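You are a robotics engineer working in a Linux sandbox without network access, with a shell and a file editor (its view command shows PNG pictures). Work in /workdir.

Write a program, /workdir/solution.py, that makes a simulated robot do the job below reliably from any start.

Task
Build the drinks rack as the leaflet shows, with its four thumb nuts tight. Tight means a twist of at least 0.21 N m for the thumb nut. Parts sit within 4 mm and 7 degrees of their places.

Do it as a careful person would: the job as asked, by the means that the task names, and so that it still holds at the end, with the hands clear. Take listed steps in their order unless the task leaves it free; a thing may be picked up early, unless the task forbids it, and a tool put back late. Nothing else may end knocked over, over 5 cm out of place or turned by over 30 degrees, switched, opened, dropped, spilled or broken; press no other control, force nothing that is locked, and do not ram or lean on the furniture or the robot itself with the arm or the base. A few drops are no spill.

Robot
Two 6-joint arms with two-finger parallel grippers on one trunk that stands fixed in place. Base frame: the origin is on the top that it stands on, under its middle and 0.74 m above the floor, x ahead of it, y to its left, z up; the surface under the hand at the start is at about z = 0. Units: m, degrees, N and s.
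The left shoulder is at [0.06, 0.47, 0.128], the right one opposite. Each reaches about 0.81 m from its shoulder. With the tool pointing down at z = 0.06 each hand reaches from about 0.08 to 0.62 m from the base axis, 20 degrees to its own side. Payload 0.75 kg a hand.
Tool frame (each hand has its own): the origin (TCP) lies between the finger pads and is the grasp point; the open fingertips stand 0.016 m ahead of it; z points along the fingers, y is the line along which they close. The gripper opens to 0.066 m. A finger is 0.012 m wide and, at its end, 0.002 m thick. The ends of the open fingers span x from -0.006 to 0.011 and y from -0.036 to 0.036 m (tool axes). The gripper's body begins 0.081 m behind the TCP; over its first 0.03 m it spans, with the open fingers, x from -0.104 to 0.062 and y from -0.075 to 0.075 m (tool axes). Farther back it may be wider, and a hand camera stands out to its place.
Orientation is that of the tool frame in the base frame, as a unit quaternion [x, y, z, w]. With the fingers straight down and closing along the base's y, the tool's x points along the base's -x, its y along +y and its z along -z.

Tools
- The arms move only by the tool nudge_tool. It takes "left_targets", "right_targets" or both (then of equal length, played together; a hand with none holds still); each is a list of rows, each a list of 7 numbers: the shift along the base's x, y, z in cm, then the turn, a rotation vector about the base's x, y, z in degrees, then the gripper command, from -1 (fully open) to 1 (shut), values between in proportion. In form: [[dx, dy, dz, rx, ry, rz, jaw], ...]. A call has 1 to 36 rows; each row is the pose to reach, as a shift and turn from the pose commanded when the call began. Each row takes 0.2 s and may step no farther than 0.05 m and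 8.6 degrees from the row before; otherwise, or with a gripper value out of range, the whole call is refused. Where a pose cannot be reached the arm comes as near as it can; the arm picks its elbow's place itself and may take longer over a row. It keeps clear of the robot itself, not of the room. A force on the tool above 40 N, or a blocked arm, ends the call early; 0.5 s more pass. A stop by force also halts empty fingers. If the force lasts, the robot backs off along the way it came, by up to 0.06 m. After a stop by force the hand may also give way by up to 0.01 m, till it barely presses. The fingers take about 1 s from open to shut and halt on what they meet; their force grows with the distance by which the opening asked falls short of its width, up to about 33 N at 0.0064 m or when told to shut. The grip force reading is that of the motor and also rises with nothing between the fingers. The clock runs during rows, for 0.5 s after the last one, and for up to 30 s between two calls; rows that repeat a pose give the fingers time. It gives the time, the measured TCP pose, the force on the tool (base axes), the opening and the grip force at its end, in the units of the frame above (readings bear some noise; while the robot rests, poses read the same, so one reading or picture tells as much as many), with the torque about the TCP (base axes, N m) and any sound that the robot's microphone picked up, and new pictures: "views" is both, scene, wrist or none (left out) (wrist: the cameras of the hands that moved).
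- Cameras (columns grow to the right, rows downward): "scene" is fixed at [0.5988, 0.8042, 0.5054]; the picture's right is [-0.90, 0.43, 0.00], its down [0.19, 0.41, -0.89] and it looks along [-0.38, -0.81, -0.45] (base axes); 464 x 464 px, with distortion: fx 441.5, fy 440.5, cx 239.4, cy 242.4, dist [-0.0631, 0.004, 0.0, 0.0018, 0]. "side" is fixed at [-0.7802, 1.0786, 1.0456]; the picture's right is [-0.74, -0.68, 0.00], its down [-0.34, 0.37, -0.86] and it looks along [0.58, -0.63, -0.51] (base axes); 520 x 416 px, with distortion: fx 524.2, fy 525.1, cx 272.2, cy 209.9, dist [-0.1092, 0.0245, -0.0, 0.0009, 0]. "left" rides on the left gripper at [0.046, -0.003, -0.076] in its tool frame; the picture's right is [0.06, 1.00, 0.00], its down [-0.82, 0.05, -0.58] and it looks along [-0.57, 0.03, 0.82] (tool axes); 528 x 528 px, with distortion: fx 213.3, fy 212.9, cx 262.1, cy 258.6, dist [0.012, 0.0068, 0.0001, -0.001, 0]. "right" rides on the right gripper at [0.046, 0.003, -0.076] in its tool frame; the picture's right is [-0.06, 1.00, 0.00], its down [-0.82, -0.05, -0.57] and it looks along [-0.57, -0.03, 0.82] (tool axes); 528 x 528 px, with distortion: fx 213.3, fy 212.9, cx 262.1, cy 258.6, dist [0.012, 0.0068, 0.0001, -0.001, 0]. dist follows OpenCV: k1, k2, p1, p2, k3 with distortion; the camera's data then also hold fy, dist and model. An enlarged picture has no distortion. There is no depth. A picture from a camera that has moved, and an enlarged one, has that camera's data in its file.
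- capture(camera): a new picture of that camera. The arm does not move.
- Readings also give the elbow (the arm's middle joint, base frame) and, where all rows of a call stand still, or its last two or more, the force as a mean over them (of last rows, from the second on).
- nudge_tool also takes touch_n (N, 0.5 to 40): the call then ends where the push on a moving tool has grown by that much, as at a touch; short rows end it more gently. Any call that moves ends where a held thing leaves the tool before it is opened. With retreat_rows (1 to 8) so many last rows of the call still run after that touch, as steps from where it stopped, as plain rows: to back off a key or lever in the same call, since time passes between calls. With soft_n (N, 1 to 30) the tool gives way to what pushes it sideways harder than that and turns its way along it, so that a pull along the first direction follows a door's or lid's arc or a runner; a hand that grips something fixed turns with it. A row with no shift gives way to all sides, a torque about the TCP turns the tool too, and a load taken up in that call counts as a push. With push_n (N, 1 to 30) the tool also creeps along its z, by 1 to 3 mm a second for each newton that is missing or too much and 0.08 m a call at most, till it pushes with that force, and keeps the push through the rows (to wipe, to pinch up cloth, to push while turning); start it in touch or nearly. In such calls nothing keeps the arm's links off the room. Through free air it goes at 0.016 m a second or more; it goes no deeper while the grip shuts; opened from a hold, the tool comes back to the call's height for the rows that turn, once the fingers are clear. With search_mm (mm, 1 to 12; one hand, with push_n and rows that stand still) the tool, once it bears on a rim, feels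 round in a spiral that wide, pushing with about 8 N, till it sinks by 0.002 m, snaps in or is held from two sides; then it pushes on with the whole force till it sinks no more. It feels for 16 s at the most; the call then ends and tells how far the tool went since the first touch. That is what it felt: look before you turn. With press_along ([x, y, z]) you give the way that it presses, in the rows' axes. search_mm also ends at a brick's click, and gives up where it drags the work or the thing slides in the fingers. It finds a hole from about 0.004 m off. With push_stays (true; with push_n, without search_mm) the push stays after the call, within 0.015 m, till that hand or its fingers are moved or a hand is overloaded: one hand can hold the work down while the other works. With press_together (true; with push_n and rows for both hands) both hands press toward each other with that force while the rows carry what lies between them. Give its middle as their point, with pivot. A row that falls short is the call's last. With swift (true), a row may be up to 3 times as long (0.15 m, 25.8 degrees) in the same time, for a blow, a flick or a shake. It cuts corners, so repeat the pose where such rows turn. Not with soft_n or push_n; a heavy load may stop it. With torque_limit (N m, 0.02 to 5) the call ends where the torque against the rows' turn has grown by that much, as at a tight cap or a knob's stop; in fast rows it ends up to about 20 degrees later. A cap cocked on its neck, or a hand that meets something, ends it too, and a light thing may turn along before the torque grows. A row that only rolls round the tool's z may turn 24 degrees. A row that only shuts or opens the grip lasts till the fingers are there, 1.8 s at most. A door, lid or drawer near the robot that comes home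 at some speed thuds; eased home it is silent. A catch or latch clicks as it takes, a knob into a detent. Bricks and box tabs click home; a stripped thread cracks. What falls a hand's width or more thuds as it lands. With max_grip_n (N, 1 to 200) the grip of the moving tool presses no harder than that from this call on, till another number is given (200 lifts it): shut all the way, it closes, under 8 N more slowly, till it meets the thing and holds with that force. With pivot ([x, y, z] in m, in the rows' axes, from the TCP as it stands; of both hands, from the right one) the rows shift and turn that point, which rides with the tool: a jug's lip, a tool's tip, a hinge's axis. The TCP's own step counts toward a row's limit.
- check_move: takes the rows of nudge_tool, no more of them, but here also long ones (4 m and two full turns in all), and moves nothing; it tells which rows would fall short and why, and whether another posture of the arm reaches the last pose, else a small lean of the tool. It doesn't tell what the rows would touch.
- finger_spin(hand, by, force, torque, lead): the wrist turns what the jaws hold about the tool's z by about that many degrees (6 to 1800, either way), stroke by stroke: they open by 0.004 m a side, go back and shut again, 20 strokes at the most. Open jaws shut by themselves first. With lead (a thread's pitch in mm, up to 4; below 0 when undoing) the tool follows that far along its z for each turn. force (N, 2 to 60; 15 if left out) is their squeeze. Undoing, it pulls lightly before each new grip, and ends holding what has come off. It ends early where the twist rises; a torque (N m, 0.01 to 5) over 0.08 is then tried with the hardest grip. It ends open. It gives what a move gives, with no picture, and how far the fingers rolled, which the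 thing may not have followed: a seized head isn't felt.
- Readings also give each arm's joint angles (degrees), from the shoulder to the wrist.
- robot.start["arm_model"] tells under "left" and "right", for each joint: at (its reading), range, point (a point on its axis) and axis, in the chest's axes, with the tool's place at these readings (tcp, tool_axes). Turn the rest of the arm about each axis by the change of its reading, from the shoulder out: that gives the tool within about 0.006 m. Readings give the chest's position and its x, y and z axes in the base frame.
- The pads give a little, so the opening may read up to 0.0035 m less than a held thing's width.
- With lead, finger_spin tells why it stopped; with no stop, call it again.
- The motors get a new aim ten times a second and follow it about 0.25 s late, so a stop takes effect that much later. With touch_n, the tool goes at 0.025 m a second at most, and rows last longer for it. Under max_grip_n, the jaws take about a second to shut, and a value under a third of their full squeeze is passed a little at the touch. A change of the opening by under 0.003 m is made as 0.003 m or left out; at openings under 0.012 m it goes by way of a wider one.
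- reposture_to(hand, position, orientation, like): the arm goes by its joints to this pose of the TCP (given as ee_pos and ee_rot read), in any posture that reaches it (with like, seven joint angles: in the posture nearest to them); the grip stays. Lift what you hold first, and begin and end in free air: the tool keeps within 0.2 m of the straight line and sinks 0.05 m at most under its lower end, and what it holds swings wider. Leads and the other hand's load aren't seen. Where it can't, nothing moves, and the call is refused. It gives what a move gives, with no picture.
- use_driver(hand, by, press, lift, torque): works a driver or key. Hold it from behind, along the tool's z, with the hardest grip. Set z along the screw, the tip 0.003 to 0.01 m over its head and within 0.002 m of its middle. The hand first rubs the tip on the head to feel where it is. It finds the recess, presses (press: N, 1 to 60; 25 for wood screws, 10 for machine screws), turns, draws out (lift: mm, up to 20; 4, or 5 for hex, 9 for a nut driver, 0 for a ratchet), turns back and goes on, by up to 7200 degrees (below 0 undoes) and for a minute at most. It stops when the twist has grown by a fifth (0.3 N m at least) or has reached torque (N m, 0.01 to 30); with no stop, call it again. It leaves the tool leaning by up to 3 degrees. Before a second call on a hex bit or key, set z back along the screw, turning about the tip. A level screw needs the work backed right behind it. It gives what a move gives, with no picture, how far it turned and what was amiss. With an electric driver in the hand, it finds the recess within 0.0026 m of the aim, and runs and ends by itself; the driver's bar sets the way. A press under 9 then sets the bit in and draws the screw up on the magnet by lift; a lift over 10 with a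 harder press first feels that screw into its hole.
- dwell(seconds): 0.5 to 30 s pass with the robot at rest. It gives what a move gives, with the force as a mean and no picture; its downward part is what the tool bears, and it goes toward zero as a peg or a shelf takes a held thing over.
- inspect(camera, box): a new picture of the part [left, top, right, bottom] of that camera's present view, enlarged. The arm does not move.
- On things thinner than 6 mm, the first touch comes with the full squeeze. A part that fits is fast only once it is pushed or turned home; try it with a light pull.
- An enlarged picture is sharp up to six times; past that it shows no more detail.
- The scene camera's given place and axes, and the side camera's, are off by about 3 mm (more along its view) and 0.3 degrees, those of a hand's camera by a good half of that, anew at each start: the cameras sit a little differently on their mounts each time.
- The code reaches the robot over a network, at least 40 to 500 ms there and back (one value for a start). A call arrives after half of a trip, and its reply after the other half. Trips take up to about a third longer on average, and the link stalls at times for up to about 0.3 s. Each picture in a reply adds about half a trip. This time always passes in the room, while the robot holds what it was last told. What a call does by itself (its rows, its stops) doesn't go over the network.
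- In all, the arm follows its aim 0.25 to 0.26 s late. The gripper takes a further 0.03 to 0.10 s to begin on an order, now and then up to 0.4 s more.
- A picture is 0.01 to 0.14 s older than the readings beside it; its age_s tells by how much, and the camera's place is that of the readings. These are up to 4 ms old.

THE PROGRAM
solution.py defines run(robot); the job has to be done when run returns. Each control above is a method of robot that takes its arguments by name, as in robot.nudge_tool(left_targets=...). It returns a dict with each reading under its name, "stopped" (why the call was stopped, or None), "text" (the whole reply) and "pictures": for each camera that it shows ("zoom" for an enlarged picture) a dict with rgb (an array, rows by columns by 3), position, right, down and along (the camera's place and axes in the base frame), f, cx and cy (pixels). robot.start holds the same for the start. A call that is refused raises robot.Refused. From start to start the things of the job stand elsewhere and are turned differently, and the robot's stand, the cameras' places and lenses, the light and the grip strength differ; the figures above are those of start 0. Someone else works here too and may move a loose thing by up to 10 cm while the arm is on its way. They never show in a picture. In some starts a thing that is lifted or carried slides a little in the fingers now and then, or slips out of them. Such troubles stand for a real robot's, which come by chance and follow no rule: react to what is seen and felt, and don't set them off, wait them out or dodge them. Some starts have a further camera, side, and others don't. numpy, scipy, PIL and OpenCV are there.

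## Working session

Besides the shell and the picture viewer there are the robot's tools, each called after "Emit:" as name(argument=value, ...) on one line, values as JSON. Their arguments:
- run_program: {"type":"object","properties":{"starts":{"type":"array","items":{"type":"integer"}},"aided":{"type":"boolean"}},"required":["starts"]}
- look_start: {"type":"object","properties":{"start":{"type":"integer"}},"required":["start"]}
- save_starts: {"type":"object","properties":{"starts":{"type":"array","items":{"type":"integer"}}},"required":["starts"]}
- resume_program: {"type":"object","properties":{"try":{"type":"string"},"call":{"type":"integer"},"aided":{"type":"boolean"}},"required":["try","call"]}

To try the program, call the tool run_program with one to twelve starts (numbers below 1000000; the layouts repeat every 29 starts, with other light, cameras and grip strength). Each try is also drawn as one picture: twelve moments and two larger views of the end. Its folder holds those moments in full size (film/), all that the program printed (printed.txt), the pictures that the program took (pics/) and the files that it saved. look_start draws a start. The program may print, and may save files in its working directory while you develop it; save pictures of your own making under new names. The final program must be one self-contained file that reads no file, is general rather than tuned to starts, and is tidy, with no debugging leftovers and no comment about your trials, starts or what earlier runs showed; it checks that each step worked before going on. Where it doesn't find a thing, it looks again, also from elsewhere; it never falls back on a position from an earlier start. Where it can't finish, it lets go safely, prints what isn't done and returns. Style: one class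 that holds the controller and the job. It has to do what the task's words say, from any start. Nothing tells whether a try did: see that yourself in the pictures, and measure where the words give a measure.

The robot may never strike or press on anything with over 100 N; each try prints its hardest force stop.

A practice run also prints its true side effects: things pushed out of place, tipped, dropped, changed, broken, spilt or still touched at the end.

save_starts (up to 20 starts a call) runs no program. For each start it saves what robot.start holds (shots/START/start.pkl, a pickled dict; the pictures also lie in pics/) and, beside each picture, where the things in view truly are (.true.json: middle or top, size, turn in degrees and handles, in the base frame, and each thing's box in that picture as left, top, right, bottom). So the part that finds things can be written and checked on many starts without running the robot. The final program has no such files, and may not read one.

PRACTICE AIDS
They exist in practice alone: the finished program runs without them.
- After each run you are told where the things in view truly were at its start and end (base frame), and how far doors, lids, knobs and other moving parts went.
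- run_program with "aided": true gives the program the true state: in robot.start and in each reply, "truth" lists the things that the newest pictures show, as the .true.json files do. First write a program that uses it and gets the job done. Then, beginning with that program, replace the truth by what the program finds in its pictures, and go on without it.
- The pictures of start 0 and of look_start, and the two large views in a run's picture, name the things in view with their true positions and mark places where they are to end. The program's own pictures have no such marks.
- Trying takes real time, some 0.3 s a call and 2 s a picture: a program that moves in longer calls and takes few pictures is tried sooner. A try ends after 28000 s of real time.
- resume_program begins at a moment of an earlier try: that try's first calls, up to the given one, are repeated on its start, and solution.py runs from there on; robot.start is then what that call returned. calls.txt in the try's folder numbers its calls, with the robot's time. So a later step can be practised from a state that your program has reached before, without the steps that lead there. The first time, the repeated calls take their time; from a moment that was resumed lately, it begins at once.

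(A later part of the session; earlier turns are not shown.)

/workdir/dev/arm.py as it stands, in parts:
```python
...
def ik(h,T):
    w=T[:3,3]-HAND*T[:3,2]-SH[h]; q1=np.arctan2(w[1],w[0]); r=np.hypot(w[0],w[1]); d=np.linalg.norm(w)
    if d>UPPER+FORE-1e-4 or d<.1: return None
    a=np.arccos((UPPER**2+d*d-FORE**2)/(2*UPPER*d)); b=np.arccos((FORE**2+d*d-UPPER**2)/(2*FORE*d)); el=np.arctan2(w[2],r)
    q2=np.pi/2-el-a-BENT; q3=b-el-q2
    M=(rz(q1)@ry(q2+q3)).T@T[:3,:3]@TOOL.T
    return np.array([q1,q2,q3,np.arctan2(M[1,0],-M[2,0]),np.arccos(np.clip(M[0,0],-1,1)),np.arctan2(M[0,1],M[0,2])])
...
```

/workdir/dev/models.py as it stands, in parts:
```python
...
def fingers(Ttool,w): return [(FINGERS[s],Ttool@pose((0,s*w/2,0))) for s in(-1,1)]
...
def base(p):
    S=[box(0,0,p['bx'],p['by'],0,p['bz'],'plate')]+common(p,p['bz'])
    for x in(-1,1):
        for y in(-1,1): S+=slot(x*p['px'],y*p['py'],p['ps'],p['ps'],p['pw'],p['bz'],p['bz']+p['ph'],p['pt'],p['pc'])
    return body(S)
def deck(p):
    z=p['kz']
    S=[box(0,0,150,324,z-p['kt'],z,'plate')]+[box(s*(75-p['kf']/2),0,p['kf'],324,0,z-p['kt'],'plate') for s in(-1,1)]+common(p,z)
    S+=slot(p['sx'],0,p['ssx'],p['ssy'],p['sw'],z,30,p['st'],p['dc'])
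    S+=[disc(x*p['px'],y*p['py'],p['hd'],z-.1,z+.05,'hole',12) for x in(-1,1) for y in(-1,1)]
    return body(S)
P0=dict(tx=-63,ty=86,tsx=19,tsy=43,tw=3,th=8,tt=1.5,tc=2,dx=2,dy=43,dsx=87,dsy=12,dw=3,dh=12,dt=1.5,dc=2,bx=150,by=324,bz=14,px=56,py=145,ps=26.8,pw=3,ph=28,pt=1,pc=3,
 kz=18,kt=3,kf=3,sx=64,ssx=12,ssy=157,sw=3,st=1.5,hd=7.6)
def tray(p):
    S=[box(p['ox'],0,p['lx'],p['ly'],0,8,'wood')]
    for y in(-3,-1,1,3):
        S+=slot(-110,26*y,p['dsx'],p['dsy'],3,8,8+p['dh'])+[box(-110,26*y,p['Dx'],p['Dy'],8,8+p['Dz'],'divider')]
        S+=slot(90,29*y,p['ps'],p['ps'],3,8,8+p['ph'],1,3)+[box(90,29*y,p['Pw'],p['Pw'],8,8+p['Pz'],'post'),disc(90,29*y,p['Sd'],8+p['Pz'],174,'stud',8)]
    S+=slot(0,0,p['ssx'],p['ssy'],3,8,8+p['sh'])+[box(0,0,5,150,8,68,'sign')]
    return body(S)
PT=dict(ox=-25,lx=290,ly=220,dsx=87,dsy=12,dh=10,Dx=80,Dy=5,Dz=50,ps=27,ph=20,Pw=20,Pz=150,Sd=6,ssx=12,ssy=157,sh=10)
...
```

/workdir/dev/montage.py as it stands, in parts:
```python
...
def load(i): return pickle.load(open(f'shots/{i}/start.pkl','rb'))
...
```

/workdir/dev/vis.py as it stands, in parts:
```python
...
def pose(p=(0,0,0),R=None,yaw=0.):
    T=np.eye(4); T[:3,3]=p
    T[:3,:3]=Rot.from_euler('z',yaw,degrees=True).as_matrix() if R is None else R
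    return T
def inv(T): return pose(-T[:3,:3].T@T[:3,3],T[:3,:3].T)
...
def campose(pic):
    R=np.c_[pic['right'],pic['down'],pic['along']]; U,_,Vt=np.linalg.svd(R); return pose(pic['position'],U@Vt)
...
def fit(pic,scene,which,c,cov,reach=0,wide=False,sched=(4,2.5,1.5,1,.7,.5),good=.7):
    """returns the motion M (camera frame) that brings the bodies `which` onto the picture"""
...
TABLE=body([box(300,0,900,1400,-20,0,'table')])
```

Emit:
run_program(starts=[0,3,10], aided=true)

```text
start 0: the program ran to its end; ended at 334 s after 271 calls; force stops 0; side effects: none; picture: runs/010_start0/film.png
truly, at the start (base frame, m): upper deck middle [0.365, 0.23, 0.015], turned 0.0 degrees; rack post middle [0.495, -0.303, 0.091], turned -90.0 degrees; bay divider middle [0.295, -0.312, 0.033], turned -90.0 degrees; rack post middle [0.495, -0.361, 0.091], turned -90.0 degrees; bay divider middle [0.295, -0.364, 0.033], turned -90.0 degrees; rack post middle [0.495, -0.419, 0.091], turned -90.0 degrees; bay divider middle [0.295, -0.416, 0.033], turned -90.0 degrees; rack post middle [0.495, -0.477, 0.091], turned -90.0 degrees; bay divider middle [0.295, -0.468, 0.033], turned -90.0 degrees; red bay tag middle [0.126, -0.125, 0.015], turned 159.0 degrees; orange bay tag middle [0.482, -0.112, 0.015], turned -145.0 degrees; yellow bay tag middle [0.227, -0.018, 0.015], turned 105.0 degrees; green bay tag middle [0.064, 0.087, 0.015], turned 23.0 degrees; blue bay tag middle [0.51, -0.172, 0.015], turned -69.0 degrees; purple bay tag middle [0.119, -0.259, 0.015], turned 146.0 degrees; drinks sign middle [0.405, -0.39, 0.038], turned -90.0 degrees
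truly, at the end (base frame, m): upper deck middle [0.365, 0.23, 0.015], turned 0.0 degrees; rack post middle [0.495, -0.303, 0.091], turned -90.0 degrees; bay divider middle [0.295, -0.312, 0.033], turned -90.0 degrees; rack post middle [0.495, -0.361, 0.091], turned -90.0 degrees; bay divider middle [0.295, -0.364, 0.033], turned -90.0 degrees; rack post middle [0.495, -0.419, 0.091], turned -90.0 degrees; bay divider middle [0.295, -0.416, 0.033], turned -90.0 degrees; rack post middle [0.495, -0.477, 0.091], turned -90.0 degrees; bay divider middle [0.295, -0.468, 0.033], turned -90.0 degrees; red bay tag middle [0.126, -0.125, 0.015], turned 159.0 degrees; orange bay tag middle [0.482, -0.112, 0.015], turned -145.0 degrees; yellow bay tag middle [0.227, -0.018, 0.015], turned 105.0 degrees; green bay tag middle [0.064, 0.087, 0.015], turned 23.0 degrees; blue bay tag middle [0.51, -0.172, 0.015], turned -69.0 degrees; purple bay tag middle [0.119, -0.259, 0.015], turned 146.0 degrees; drinks sign middle [0.405, -0.39, 0.038], turned -90.0 degrees
0.3013 -0.1562  0.1064] [0.2935, -0.184, 0.1032] [0.761, -0.607, -0.177, -0.148] [2.6, 2.4, 0.3] None 273.1 []
right [ 0.2813 -0.1562  0.1064] [0.2736, -0.1837, 0.1035] [0.76, -0.607, -0.177, -0.148] [2.2, 2.2, -1.3] None 275.8 []
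right [ 0.3013 -0.1562  0.1064] [0.2883, -0.1854, 0.1053] [0.759, -0.608, -0.176, -0.151] [-2.1, -2.3, 0.3] None 276.7 []
right [ 0.3013 -0.1362  0.1064] [0.2895, -0.1662, 0.1056] [0.76, -0.607, -0.178, -0.15] [-1.9, -2.3, -0.5] None 279.3 []
right [ 0.3013 -0.1562  0.1064] [0.293, -0.1818, 0.1033] [0.759, -0.608, -0.176, -0.149] [2.7, 2.0, -0.3] None 280.2 []
right [ 0.3013 -0.1762  0.1064] [0.2922, -0.2014, 0.1036] [0.759, -0.608, -0.176, -0.15] [2.7, 1.9, -0.5] None 282.8 []
right [ 0.3013 -0.1562  0.1064] [0.2892, -0.1864, 0.1058] [0.759, -0.607, -0.178, -0.151] [-2.1, -1.5, 0.0] None 283.7 []
right [ 0.3013 -0.1562  0.1264] [0.2907, -0.1853, 0.1189] [0.759, -0.609, -0.179, -0.145] [1.0, -0.1, -2.0] None 286.3 []
right [ 0.3013 -0.1562  0.1064] [0.293, -0.1837, 0.1104] [0.759, -0.608, -0.175, -0.156] [0.1, 0.3, 2.1] None 287.2 []
right [ 0.3013 -0.1562  0.0864] [0.2936, -0.1831, 0.0908] [0.759, -0.607, -0.175, -0.156] [-0.4, 0.3, 1.2] None 289.8 []
right [ 0.3013 -0.1562  0.1064] [0.2905, -0.1852, 0.0994] [0.759, -0.609, -0.179, -0.144] [1.4, 0.1, -2.1] None 290.6 []
right [ 0.2931 -0.004   0.1578] [0.2842, -0.0321, 0.1546] [0.432, 0.893, -0.053, 0.113] [-2.3, -6.0, -1.0] None 297.6 []
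right [ 0.2553 -0.1682  0.1996] [0.2486, -0.1929, 0.1976] [0.078, 0.979, -0.032, 0.186] [1.2, 1.9, 1.1] None 301.4 []
right [ 0.2582 -0.0256  0.1004] [0.2478, -0.0565, 0.0991] [-0.416, 0.865, 0.089, 0.265] [-1.5, -3.9, 0.0] None 305.7 []
right [ 0.3301 -0.0373  0.1447] [0.3188, -0.0656, 0.1414] [-0.181, 0.942, 0.017, 0.282] [-1.3, -3.6, -0.7] None 309.1 []
right [ 0.2087 -0.1483  0.2165] [0.2042, -0.1717, 0.2144] [0.167, 0.971, -0.039, 0.164] [1.5, 4.7, 1.2] None 312.9 []
right [ 0.2956 -0.0458  0.2075] [0.2852, -0.0722, 0.2042] [0.732, -0.68, -0.04, 0.015] [-2.2, -4.4, -2.0] None 318.7 []
right [0.336  0.0309 0.1259] [0.3285, 0.0019, 0.1203] [0.076, 0.961, -0.06, 0.258] [-1.6, -6.0, -0.7] None 324.4 []
right [ 0.3093 -0.1672  0.1282] [0.3014, -0.1925, 0.1247] [-0.13, 0.991, 0.031, -0.017] [2.1, 2.4, -0.1] None 328.1 []
right [ 0.3093 -0.1672  0.24  ] [0.3011, -0.1921, 0.2316] [-0.134, 0.99, 0.029, -0.025] [-0.3, -0.1, -1.4] None 331.3 []
right [ 0.3 -0.4  0.3] [0.2934, -0.4239, 0.2994] [-0.111, 0.993, 0.039, 0.0] [1.5, 1.0, 1.2] None 333.6 []

start 3: the program ran to its end; ended at 384 s after 271 calls; force stops 0; side effects: none; picture: runs/010_start3/film.png
truly, at the start (base frame, m): upper deck middle [0.304, 0.227, 0.015], turned -4.0 degrees; rack post middle [0.445, -0.303, 0.091], turned -90.0 degrees; bay divider middle [0.245, -0.312, 0.033], turned -90.0 degrees; rack post middle [0.445, -0.361, 0.091], turned -90.0 degrees; bay divider middle [0.245, -0.364, 0.033], turned -90.0 degrees; rack post middle [0.445, -0.419, 0.091], turned -90.0 degrees; bay divider middle [0.245, -0.416, 0.033], turned -90.0 degrees; rack post middle [0.445, -0.477, 0.091], turned -90.0 degrees; bay divider middle [0.245, -0.468, 0.033], turned -90.0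 degrees; red bay tag middle [0.447, -0.065, 0.015], turned 143.0 degrees; orange bay tag middle [0.137, -0.15, 0.015], turned -175.0 degrees; yellow bay tag middle [0.322, 0.353, 0.015], turned -46.0 degrees; green bay tag middle [0.141, 0.044, 0.015], turned -127.0 degrees; blue bay tag middle [0.431, -0.173, 0.015], turned -177.0 degrees; purple bay tag middle [0.114, -0.203, 0.015], turned -31.0 degrees; drinks sign middle [0.355, -0.39, 0.038], turned -90.0 degrees
truly, at the end (base frame, m): upper deck middle [0.304, 0.227, 0.015], turned -4.0 degrees; rack post middle [0.445, -0.303, 0.091], turned -90.0 degrees; bay divider middle [0.245, -0.312, 0.033], turned -90.0 degrees; rack post middle [0.445, -0.361, 0.091], turned -90.0 degrees; bay divider middle [0.245, -0.364, 0.033], turned -90.0 degrees; rack post middle [0.445, -0.419, 0.091], turned -90.0 degrees; bay divider middle [0.245, -0.416, 0.033], turned -90.0 degrees; rack post middle [0.445, -0.477, 0.091], turned -90.0 degrees; bay divider middle [0.245, -0.468, 0.033], turned -90.0 degrees; red bay tag middle [0.447, -0.065, 0.015], turned 143.0 degrees; orange bay tag middle [0.137, -0.15, 0.015], turned -175.0 degrees; yellow bay tag middle [0.322, 0.353, 0.015], turned -46.0 degrees; green bay tag middle [0.141, 0.044, 0.015], turned -127.0 degrees; blue bay tag middle [0.431, -0.173, 0.015], turned -177.0 degrees; purple bay tag middle [0.114, -0.203, 0.015], turned -31.0 degrees; drinks sign middle [0.355, -0.39, 0.038], turned -90.0 degrees
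ight [ 0.3013 -0.1562  0.1064] [0.2949, -0.1865, 0.1075] [0.767, -0.598, -0.18, -0.15] [3.1, 2.2, 0.1] None 314.9 []
right [ 0.2813 -0.1562  0.1064] [0.2751, -0.1859, 0.1071] [0.766, -0.598, -0.18, -0.15] [3.4, 2.1, -0.3] None 318.0 []
right [ 0.3013 -0.1562  0.1064] [0.2893, -0.187, 0.1068] [0.766, -0.599, -0.179, -0.149] [-2.6, -2.6, -1.4] None 319.1 []
right [ 0.3013 -0.1362  0.1064] [0.2903, -0.1691, 0.1073] [0.766, -0.598, -0.181, -0.15] [-2.1, -2.7, 0.1] None 322.3 []
right [ 0.3013 -0.1562  0.1064] [0.293, -0.1831, 0.1059] [0.766, -0.599, -0.179, -0.15] [2.8, 2.6, -0.5] None 323.3 []
right [ 0.3013 -0.1762  0.1064] [0.2933, -0.2038, 0.1069] [0.766, -0.599, -0.18, -0.15] [3.0, 2.1, -0.5] None 326.5 []
right [ 0.3013 -0.1562  0.1064] [0.2902, -0.1881, 0.1076] [0.766, -0.598, -0.181, -0.15] [-2.0, -1.8, -0.1] None 327.5 []
right [ 0.3013 -0.1562  0.1264] [0.2914, -0.1873, 0.1219] [0.765, -0.6, -0.183, -0.144] [0.1, 0.3, -1.8] None 330.7 []
right [ 0.3013 -0.1562  0.1064] [0.2949, -0.185, 0.1133] [0.766, -0.598, -0.179, -0.156] [0.5, 0.9, 1.5] None 331.7 []
right [ 0.3013 -0.1562  0.0864] [0.2947, -0.1848, 0.0927] [0.765, -0.599, -0.179, -0.156] [1.0, -0.1, 1.5] None 334.9 []
right [ 0.3013 -0.1562  0.1064] [0.2914, -0.1871, 0.1016] [0.765, -0.6, -0.182, -0.144] [-0.5, 0.0, -2.0] None 336.0 []
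right [ 0.2931 -0.004   0.1578] [0.2853, -0.0329, 0.156] [0.421, 0.898, -0.05, 0.117] [-2.1, -5.8, -1.0] None 343.6 []
right [ 0.2553 -0.1682  0.1996] [0.2484, -0.1939, 0.1999] [0.063, 0.98, -0.025, 0.189] [1.0, 2.8, 1.0] None 347.9 []
right [ 0.2582 -0.0256  0.1004] [0.2481, -0.0556, 0.103] [-0.427, 0.858, 0.093, 0.269] [-1.1, -1.3, 0.3] None 352.7 []
right [ 0.3301 -0.0373  0.1447] [0.3193, -0.0662, 0.1437] [-0.193, 0.94, 0.016, 0.283] [-1.6, -4.4, -1.7] None 356.7 []
right [ 0.2087 -0.1483  0.2165] [0.2046, -0.173, 0.219] [0.158, 0.973, -0.034, 0.167] [0.5, 3.9, 0.9] None 361.0 []
right [ 0.2956 -0.0458  0.2075] [0.2862, -0.0728, 0.2079] [0.739, -0.672, -0.044, 0.019] [-3.1, -4.5, -2.2] None 367.5 []
right [0.336  0.0309 0.1259] [0.3292, 0.0007, 0.1234] [0.064, 0.962, -0.056, 0.261] [-2.7, -6.0, -0.1] None 373.6 []
right [ 0.3093 -0.1672  0.1282] [0.3026, -0.1919, 0.1289] [-0.142, 0.989, 0.039, -0.018] [2.7, 3.5, 0.3] None 378.0 []
right [ 0.3093 -0.1672  0.24  ] [0.3013, -0.1935, 0.2348] [-0.145, 0.988, 0.037, -0.023] [-0.5, -0.2, -1.8] None 381.8 []
right [ 0.3 -0.4  0.3] [0.2949, -0.4265, 0.2997] [-0.122, 0.992, 0.043, -0.001] [0.3, 0.2, -2.3] None 384.1 []

start 10: the program ran to its end; ended at 324 s after 271 calls; force stops 0; side effects: none; picture: runs/010_start10/film.png
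truly, at the start (base frame, m): upper deck middle [0.407, 0.307, 0.015], turned -3.0 degrees; rack post middle [0.495, -0.253, 0.091], turned -90.0 degrees; bay divider middle [0.295, -0.262, 0.033], turned -90.0 degrees; rack post middle [0.495, -0.311, 0.091], turned -90.0 degrees; bay divider middle [0.295, -0.314, 0.033], turned -90.0 degrees; rack post middle [0.495, -0.369, 0.091], turned -90.0 degrees; bay divider middle [0.295, -0.366, 0.033], turned -90.0 degrees; rack post middle [0.495, -0.427, 0.091], turned -90.0 degrees; bay divider middle [0.295, -0.418, 0.033], turned -90.0 degrees; red bay tag middle [0.042, 0.147, 0.015], turned -38.0 degrees; orange bay tag middle [0.147, -0.269, 0.015], turned 58.0 degrees; yellow bay tag middle [0.477, 0.149, 0.015], turned -104.0 degrees; green bay tag middle [0.16, 0.094, 0.015], turned 83.0 degrees; blue bay tag middle [0.112, -0.062, 0.015], turned -41.0 degrees; purple bay tag middle [0.194, -0.223, 0.015], turned 161.0 degrees; drinks sign middle [0.405, -0.34, 0.038], turned -90.0 degrees
truly, at the end (base frame, m): upper deck middle [0.407, 0.307, 0.015], turned -3.0 degrees; rack post middle [0.495, -0.253, 0.091], turned -90.0 degrees; bay divider middle [0.295, -0.262, 0.033], turned -90.0 degrees; rack post middle [0.495, -0.311, 0.091], turned -90.0 degrees; bay divider middle [0.295, -0.314, 0.033], turned -90.0 degrees; rack post middle [0.495, -0.369, 0.091], turned -90.0 degrees; bay divider middle [0.295, -0.366, 0.033], turned -90.0 degrees; rack post middle [0.495, -0.427, 0.091], turned -90.0 degrees; bay divider middle [0.295, -0.418, 0.033], turned -90.0 degrees; red bay tag middle [0.042, 0.147, 0.015], turned -38.0 degrees; orange bay tag middle [0.147, -0.269, 0.015], turned 58.0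 degrees; yellow bay tag middle [0.477, 0.149, 0.015], turned -104.0 degrees; green bay tag middle [0.16, 0.094, 0.015], turned 83.0 degrees; blue bay tag middle [0.112, -0.062, 0.015], turned -41.0 degrees; purple bay tag middle [0.194, -0.223, 0.015], turned 161.0 degrees; drinks sign middle [0.405, -0.34, 0.038], turned -90.0 degrees
[ 0.3013 -0.1562  0.1064] [0.2952, -0.1847, 0.1053] [0.764, -0.603, -0.177, -0.148] [3.5, 1.8, -0.6] None 265.1 []
right [ 0.2813 -0.1562  0.1064] [0.2752, -0.1845, 0.1062] [0.763, -0.603, -0.178, -0.149] [3.3, 2.4, -0.4] None 267.6 []
right [ 0.3013 -0.1562  0.1064] [0.2894, -0.185, 0.1066] [0.763, -0.604, -0.177, -0.149] [-1.9, -1.7, -0.6] None 268.5 []
right [ 0.3013 -0.1362  0.1064] [0.2914, -0.1669, 0.1068] [0.763, -0.603, -0.178, -0.15] [-2.0, -2.3, -0.3] None 271.0 []
right [ 0.3013 -0.1562  0.1064] [0.2935, -0.1823, 0.105] [0.763, -0.604, -0.177, -0.149] [2.9, 3.1, 0.1] None 271.9 []
right [ 0.3013 -0.1762  0.1064] [0.2941, -0.202, 0.107] [0.763, -0.604, -0.177, -0.149] [2.7, 2.6, 0.1] None 274.4 []
right [ 0.3013 -0.1562  0.1064] [0.2905, -0.1865, 0.1074] [0.763, -0.603, -0.179, -0.15] [-2.3, -2.0, -0.1] None 275.2 []
right [ 0.3013 -0.1562  0.1264] [0.2919, -0.1855, 0.1202] [0.761, -0.606, -0.18, -0.144] [-0.1, 0.4, -2.5] None 277.7 []
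right [ 0.3013 -0.1562  0.1064] [0.2949, -0.1842, 0.112] [0.761, -0.605, -0.176, -0.156] [0.4, 0.7, 1.4] None 278.6 []
right [ 0.3013 -0.1562  0.0864] [0.2943, -0.1841, 0.0923] [0.761, -0.604, -0.175, -0.156] [0.9, 0.2, 1.2] None 281.1 []
right [ 0.3013 -0.1562  0.1064] [0.2914, -0.1861, 0.1009] [0.762, -0.606, -0.18, -0.144] [0.3, -0.3, -1.5] None 281.9 []
right [ 0.2931 -0.004   0.1578] [0.2861, -0.0328, 0.1571] [0.429, 0.894, -0.049, 0.118] [-2.6, -5.3, -0.9] None 288.8 []
right [ 0.2553 -0.1682  0.1996] [0.2494, -0.1931, 0.1992] [0.073, 0.979, -0.028, 0.188] [1.9, 3.4, 0.2] None 292.5 []
right [ 0.2582 -0.0256  0.1004] [0.2478, -0.0554, 0.1019] [-0.42, 0.863, 0.094, 0.266] [-0.8, -1.8, 0.4] None 296.7 []
right [ 0.3301 -0.0373  0.1447] [0.3191, -0.0662, 0.1428] [-0.184, 0.942, 0.02, 0.28] [-0.8, -4.6, -0.4] None 300.0 []
right [ 0.2087 -0.1483  0.2165] [0.2042, -0.1729, 0.217] [0.163, 0.972, -0.035, 0.166] [2.2, 3.3, 0.8] None 303.7 []
right [ 0.2956 -0.0458  0.2075] [0.2868, -0.0736, 0.2064] [0.734, -0.677, -0.045, 0.017] [-2.6, -2.9, -2.9] None 309.5 []
right [0.336  0.0309 0.1259] [0.3285, 0.0011, 0.1231] [0.071, 0.961, -0.055, 0.261] [-1.9, -5.2, -1.2] None 315.0 []
right [ 0.3093 -0.1672  0.1282] [0.3034, -0.1926, 0.1264] [-0.136, 0.99, 0.036, -0.017] [2.9, 2.6, -0.2] None 318.5 []
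right [ 0.3093 -0.1672  0.24  ] [0.3015, -0.1923, 0.234] [-0.14, 0.989, 0.035, -0.026] [0.3, 0.6, -1.0] None 321.6 []
right [ 0.3 -0.4  0.3] [0.2939, -0.4239, 0.301] [-0.114, 0.993, 0.041, -0.001] [0.0, 0.0, -1.1] None 323.7 []
```

```bash
cd /workdir; ls -d runs/* | tail -3; grep -c reach runs/01[012]*/printed.txt
```

```text
runs/010_start0
runs/010_start10
runs/010_start3
runs/010_start0/printed.txt:6
runs/010_start10/printed.txt:6
runs/010_start3/printed.txt:6
```

```bash
cd /workdir; grep -B1 reach runs/010_start0/printed.txt | cut -c1-330; for d in runs/010*; do stat -c '%y %n' $d/left0.png $d/log.pkl; done
cat > dev/cal1.py <<'E'
import sys; sys.path.insert(0,'/workdir/dev')
from models import *
from arm import *
import pickle
BASE,DECK,TRAY=base(P0),deck(P0),tray(PT)
def tool(l): h=l['cam']; return pose(l['read'][h+'_ee_pos'],Rot.from_quat(l['read'][h+'_ee_rot']).as_matrix())
run=sys.argv[1]
L=pickle.load(open(f'/workdir/runs/{run}/log.pkl','rb')); st=L[0]['start']
tr={t['name']:t for t in st['truth']}; sg=np.array(tr['drinks sign']['centre'])*[1,1,0]; dk=tr['upper deck']
Tb=pose(sg+[-.04,.33,0]); Tt=pose(sg); Td=pose(np.array(dk['centre'])*[1,1,0],yaw=dk['yaw']+90)
out=[]
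for l in L[1:]:
    pic=l['pic']; W=inv(campose(pic)); h=l['cam']
    sc=[(BASE,W@Tb),(TRAY,W@Tt),(DECK,W@Td),(TABLE,W)]+fingers(W@tool(l),.066)
    which=[0,1,2] if run.endswith('start0') else [0,1]
    M,H,q,s=fit(pic,sc,which,np.zeros(3),np.diag([.01]*3+[.05]*3)**2,60,True,(6,4,2.5,1.5,1,.7))
    out.append(dict(name=l['name'],h=h,read=campose(pic),true=inv(M@W),H=H,q=q,n=len(s['u']),tool=tool(l),r=l['read']))
pickle.dump((st,out),open(f'/workdir/tmp/cal_{run}.pkl','wb'))
print(np.round([o['q'] for o in out],2))
E
cd dev; export OMP_NUM_THREADS=1 OPENBLAS_NUM_THREADS=1; time (python3 cal1.py 010_start0 & python3 cal1.py 010_start3; wait; python3 cal1.py 010_start10)
```

```text
left [0.4071 0.1373 0.2521] [0.4054, 0.1373, 0.2506] [-0.688, 0.719, -0.07, -0.075] [-2.7, 1.9, -2.3] None 61.2 []
left [0.3204 0.3076 0.157 ] [0.38, 0.1898, 0.2202] [0.934, -0.328, -0.034, 0.139] [3.7, -3.3, 1.8] None 65.4 ['left hand out of reach, approached as far as the arm can: row 9 (row 9: joint 6 at its end (1 is at the shoulder); short by 0.006 m and 6.0 degrees)']
left [0.2721 0.0403 0.2003] [0.3799, 0.1901, 0.2202] [0.934, -0.328, -0.034, 0.139] [3.6, -3.0, 1.1] None 68.1 ['left hand out of reach, approached as far as the arm can: row 1 (row 1: joint 6 at its end (1 is at the shoulder); short by 0.02 m and 7.0 degrees)']
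--
left [0.2856 0.0855 0.2311] [0.394, 0.2395, 0.2574] [-0.562, 0.807, 0.155, -0.097] [-5.1, 3.4, -3.8] None 125.4 []
left [0.3495 0.2307 0.1903] [0.4444, 0.3527, 0.2235] [-0.659, 0.712, 0.222, -0.095] [-4.7, 2.0, -1.7] None 128.8 ['left hand out of reach, approached as far as the arm can: row 5 (row 5: joint 5 at its end (1 is at the shoulder); short by 0.033 m and 5.0 degrees)']
left [0.4361 0.2039 0.1319] [0.5019, 0.3347, 0.1738] [0.976, -0.131, -0.079, 0.154] [6.7, -2.2, 1.1] None 133.8 ['left hand out of reach, approached as far as the arm can: row 13 (row 13: joint 6 at its end (1 is at the shoulder); short by 0.005 m and 6.0 degrees)']
--
left [0.2569 0.0796 0.24  ] [0.3202, 0.213, 0.2906] [-0.703, 0.71, 0.043, -0.011] [-2.6, 3.3, -2.4] None 150.5 []
left [0.3 0.4 0.3] [0.3518, 0.4355, 0.3328] [0.745, -0.652, -0.117, 0.084] [-4.6, -0.5, -3.8] None 152.8 ['left hand out of reach, approached as far as the arm can: row 8 (row 8: joint 5 at its end (1 is at the shoulder); short by 0.033 m and 2.0 degrees)']
--
right [ 0.3754 -0.35    0.2507] [0.3716, -0.3512, 0.2498] [0.704, -0.656, -0.21, -0.175] [-2.0, -0.1, -0.3] None 174.3 []
right [ 0.4397 -0.0682  0.24  ] [0.4345, -0.0953, 0.2353] [0.429, 0.903, 0.01, 0.032] [-1.9, -2.9, 0.4] None 179.5 ['right hand out of reach, approached as far as the arm can: row 22 (row 22: the arm is stretched; short by 0.012 m and 6.0 degrees)']
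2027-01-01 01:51:15.976501292 +0000 runs/010_start0/left0.png
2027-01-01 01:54:32.296509572 +0000 runs/010_start0/log.pkl
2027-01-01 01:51:16.304501306 +0000 runs/010_start10/left0.png
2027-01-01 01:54:29.572509457 +0000 runs/010_start10/log.pkl
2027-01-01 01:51:16.568501317 +0000 runs/010_start3/left0.png
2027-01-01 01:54:48.652510262 +0000 runs/010_start3/log.pkl
[0.66 0.63 0.   0.77 0.84 0.49 0.79 0.83 0.77 0.76 0.77 0.79 0.76 0.77
 0.77 0.77 0.79 0.71 0.73 0.8  0.   0.   0.   0.   0.   0.   0.   0.
 0.   0.   0.   0.8  0.   0.   0.97 0.   0.77 0.79 0.58 0.59 0.62 0.57
 0.74 0.83 0.63 0.85 0.65 0.65 0.65 0.65 0.66 0.65 0.64 0.71 0.84 0.81
 0.65 0.84 0.62 0.74 0.84 0.83 0.83 0.83 0.83 0.82 0.83 0.83 0.76 0.61
 0.86 0.72 0.67 0.78 0.76 0.67]
[0.67 0.62 0.73 0.69 0.69 0.61 0.47 0.44 0.56 0.55 0.57 0.57 0.57 0.58
 0.56 0.55 0.55 0.64 0.75 0.55 0.83 0.99 0.   0.75 0.75 0.76 0.76 0.74
 0.76 0.75 0.95 0.59 0.78 0.87 0.76 0.87 0.71 0.75 0.56 0.5  0.61 0.64
 0.69 0.64 0.49 0.78 0.69 0.69 0.7  0.69 0.7  0.69 0.7  0.75 0.69 0.85
 0.72 0.72 0.66 0.73 0.83 0.71 0.73 0.72 0.7  0.7  0.72 0.7  0.73 0.58
 0.84 0.81 0.61 0.66 0.85 0.56]
[0.68 0.57 0.94 0.64 0.86 0.73 0.89 0.9  0.8  0.8  0.79 0.8  0.79 0.8
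 0.79 0.82 0.83 0.8  0.84 0.79 0.87 0.   0.   0.22 0.35 0.33 0.31 0.35
 0.35 0.   0.   0.83 0.77 0.   0.99 0.   0.81 0.86 0.53 0.56 0.61 0.58
 0.64 0.54 0.53 0.7  0.74 0.73 0.74 0.74 0.72 0.73 0.74 0.72 0.78 0.7
 0.67 0.84 0.6  0.6  0.89 0.78 0.76 0.77 0.8  0.78 0.82 0.77 0.57 0.7
 0.86 0.83 0.7  0.73 0.83 0.52]/workdir/dev/vis.py:50: RuntimeWarning: divide by zero encountered in divide
  t=(b['planes'][:,3]-b['planes'][:,:3]@o).astype(np.float32)/nv

real	1m31.110s
user	1m40.585s
sys	0m6.041s
```

```bash
cd /workdir/dev; cat > cal2.py <<'E'
from arm import *
import pickle,sys
np.set_printoptions(precision=2,suppress=True,linewidth=170)
for run in sys.argv[1:]:
  st,out=pickle.load(open(f'/workdir/tmp/cal_{run}.pkl','rb'))
  for h in('right',):
    O=[o for o in out if o['h']==h]
    mounts=[inv(o['tool'])@o['read'] for o in O]; mount=pose(np.mean([m[:3,3] for m in mounts],0),Rot.from_matrix([m[:3,:3] for m in mounts]).mean().as_matrix())
    print(h,mount[:3,3]*1000)
    for o in O:
        if o['q']<.6 or o['n']<200: continue
        q=ik(h,o['read']@inv(mount)); qt=ik(h,o['true']@inv(mount))
        if qt is None: continue
        print(f"{o['name']:10s}",np.degrees(q).round(0),np.degrees(qt-q),(o['true']-o['read'])[:3,3]*1000,o['n'])
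E
python3 cal2.py 010_start0
```

```text
right [ 46.84   2.91 -75.53]
right2     [ 46.   7. -17.   3. 102.  67.] [ 0.04  1.74 -2.57 -2.53  1.49 -1.86] [ 7.72  0.09 -0.53] 1301
right3     [  3.  -7.   9.  32.  90. -92.] [ 2.17  0.46 -0.42 -3.56 -0.3  -0.68] [ 2.44  4.08 -1.75] 1316
right4     [ 46.  36. -28.  -3.  80.  98.] [ 1.45  2.75 -4.05 -3.89  1.82 -1.28] [ 1.19  8.95 -6.76] 399
right5     [ 43.  20. -33.   5. 105. -40.] [ 1.07  3.07 -3.38 -3.11  0.88 -2.16] [ 9.5   9.43 -5.97] 1210
right7     [ 73.   9. -18. -11.  87.  40.] [ 0.47  2.6  -2.21 -3.33  0.22 -2.13] [ 8.38  8.59 -7.15] 1066
right8     [ 48. -19.  12.  -0.  86.  11.] [ 0.65  1.45 -1.38 -3.02  0.59 -1.81] [7.93 0.75 0.42] 1037
right9b0   [ 47. -18.  12.   0.  86.  10.] [ 0.81  1.41 -1.38 -3.13  0.61 -1.67] [7.42 0.9  0.56] 1036
right9b1   [ 48. -19.  13.  -0.  86.  11.] [ 0.53  1.48 -1.39 -2.94  0.59 -1.93] [8.35 0.51 0.44] 1028
right9b2   [ 48. -18.  12.  -0.  86.  11.] [ 0.69  1.57 -1.51 -3.04  0.66 -1.78] [8.13 1.21 0.52] 1036
right9b3   [ 47. -19.  13.   0.  86.  10.] [ 0.68  1.46 -1.35 -2.99  0.57 -1.8 ] [7.86 0.78 0.29] 1041
right9b4   [ 47. -19.  12.   0.  87.  10.] [ 0.75  1.52 -1.42 -3.04  0.6  -1.72] [7.81 1.19 0.33] 1035
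right9b5   [ 47. -19.  13.   0.  86.  10.] [ 0.68  1.43 -1.3  -3.05  0.53 -1.81] [7.86 0.66 0.12] 1031
right9     [14.  3. -8.  5. 95. 38.] [ 1.36  0.65 -0.54 -3.39  0.33 -1.32] [ 0.96  0.5  -3.43] 1261
right10    [ 73.  23. -33.  -9.  84.  29.] [ 0.72  2.85 -2.91 -3.57  0.62 -2.14] [ 6.33  8.63 -8.38] 1164
right11    [ 59.  22. -12. -12.  78.  87.] [ 0.84  2.31 -2.41 -3.46  0.52 -1.81] [ 4.69  5.92 -7.52] 908
right12    [  6. -17.  10.   9.  88. -35.] [ 1.9   0.39 -0.21 -3.59 -0.08 -0.86] [ 2.58  0.02 -0.16] 1219
right13    [ 70.  22. -27.   1.  80.  -1.] [ 0.8   2.69 -2.7  -3.55  0.51 -2.1 ] [ 6.77  8.9  -7.97] 893
right14    [ 27.  -4.   1.  12. 101.  31.] [ 0.55  2.43 -2.59 -2.73  1.5  -1.32] [ 9.77  1.01 -1.95] 1297
right15    [ 66.  18.  -9. -12.  80.  90.] [ 0.69  2.43 -2.29 -3.47  0.42 -1.9 ] [ 5.39  6.34 -8.26] 904
right16    [ 65. -13.  30.  -3.  48.   3.] [ 0.2   2.51 -1.28 -2.8  -0.99 -2.7 ] [10.93  6.89 -5.82] 1014
right17    [ 39.  -1.  30.  30.  52. -81.] [ 1.46  2.68 -1.94 -2.93 -0.41 -1.73] [ 8.21  8.93 -6.66] 968
right18b0  [ 38.  -0.  30.  30.  52. -82.] [ 1.49  2.71 -2.01 -2.91 -0.38 -1.67] [ 8.23  9.24 -6.7 ] 1004
right18b1  [ 39.  -1.  30.  30.  52. -81.] [ 1.49  2.69 -1.93 -2.9  -0.43 -1.72] [ 8.11  9.1  -6.69] 966
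right18b2  [ 39.  -0.  30.  30.  52. -81.] [ 1.47  2.63 -1.94 -2.95 -0.36 -1.67] [ 7.92  8.92 -6.62] 1011
right18b3  [ 38.  -1.  30.  31.  52. -82.] [ 1.5   2.7  -1.96 -2.91 -0.4  -1.7 ] [ 8.15  9.14 -6.68] 978
right18b4  [ 38.  -1.  30.  30.  52. -81.] [ 1.53  2.63 -1.89 -2.96 -0.48 -1.65] [ 7.9   9.1  -6.62] 996
right18b5  [ 38.  -0.  30.  31.  52. -82.] [ 1.51  2.67 -2.03 -2.93 -0.34 -1.63] [ 8.09  9.24 -6.43] 1006
right18    [ 68.  33. -33. -13.  97. 119.] [ 0.79  2.52 -2.87 -3.58  0.72 -1.94] [ 2.77  6.6  -8.33] 904
right20    [ 72.   7.  23. -27.  33.  39.] [ 0.23  2.38 -1.83 -3.33 -0.6  -2.18] [ 8.46  8.24 -5.79] 944
right21    [ 68.  13.   6. -32.  55.  62.] [ 0.52  2.34 -2.01 -3.61 -0.1  -1.75] [ 7.77  7.63 -5.22] 771
right22    [ 76.  -5.  10. -19.  88.  97.] [ 0.09  3.33 -3.83 -2.74  1.81 -2.33] [ 8.71 11.38  0.08] 927
right23    [ 58.  21. -23.   5.  94. -36.] [ 0.77  2.68 -3.04 -3.16  0.96 -2.49] [ 8.56  8.76 -4.64] 1068
right24    [ 71.  38. -32. -31.  84.  84.] [ 0.47  2.88 -3.82 -3.25  1.08 -2.68] [ 5.78  6.7  -5.33] 851
```

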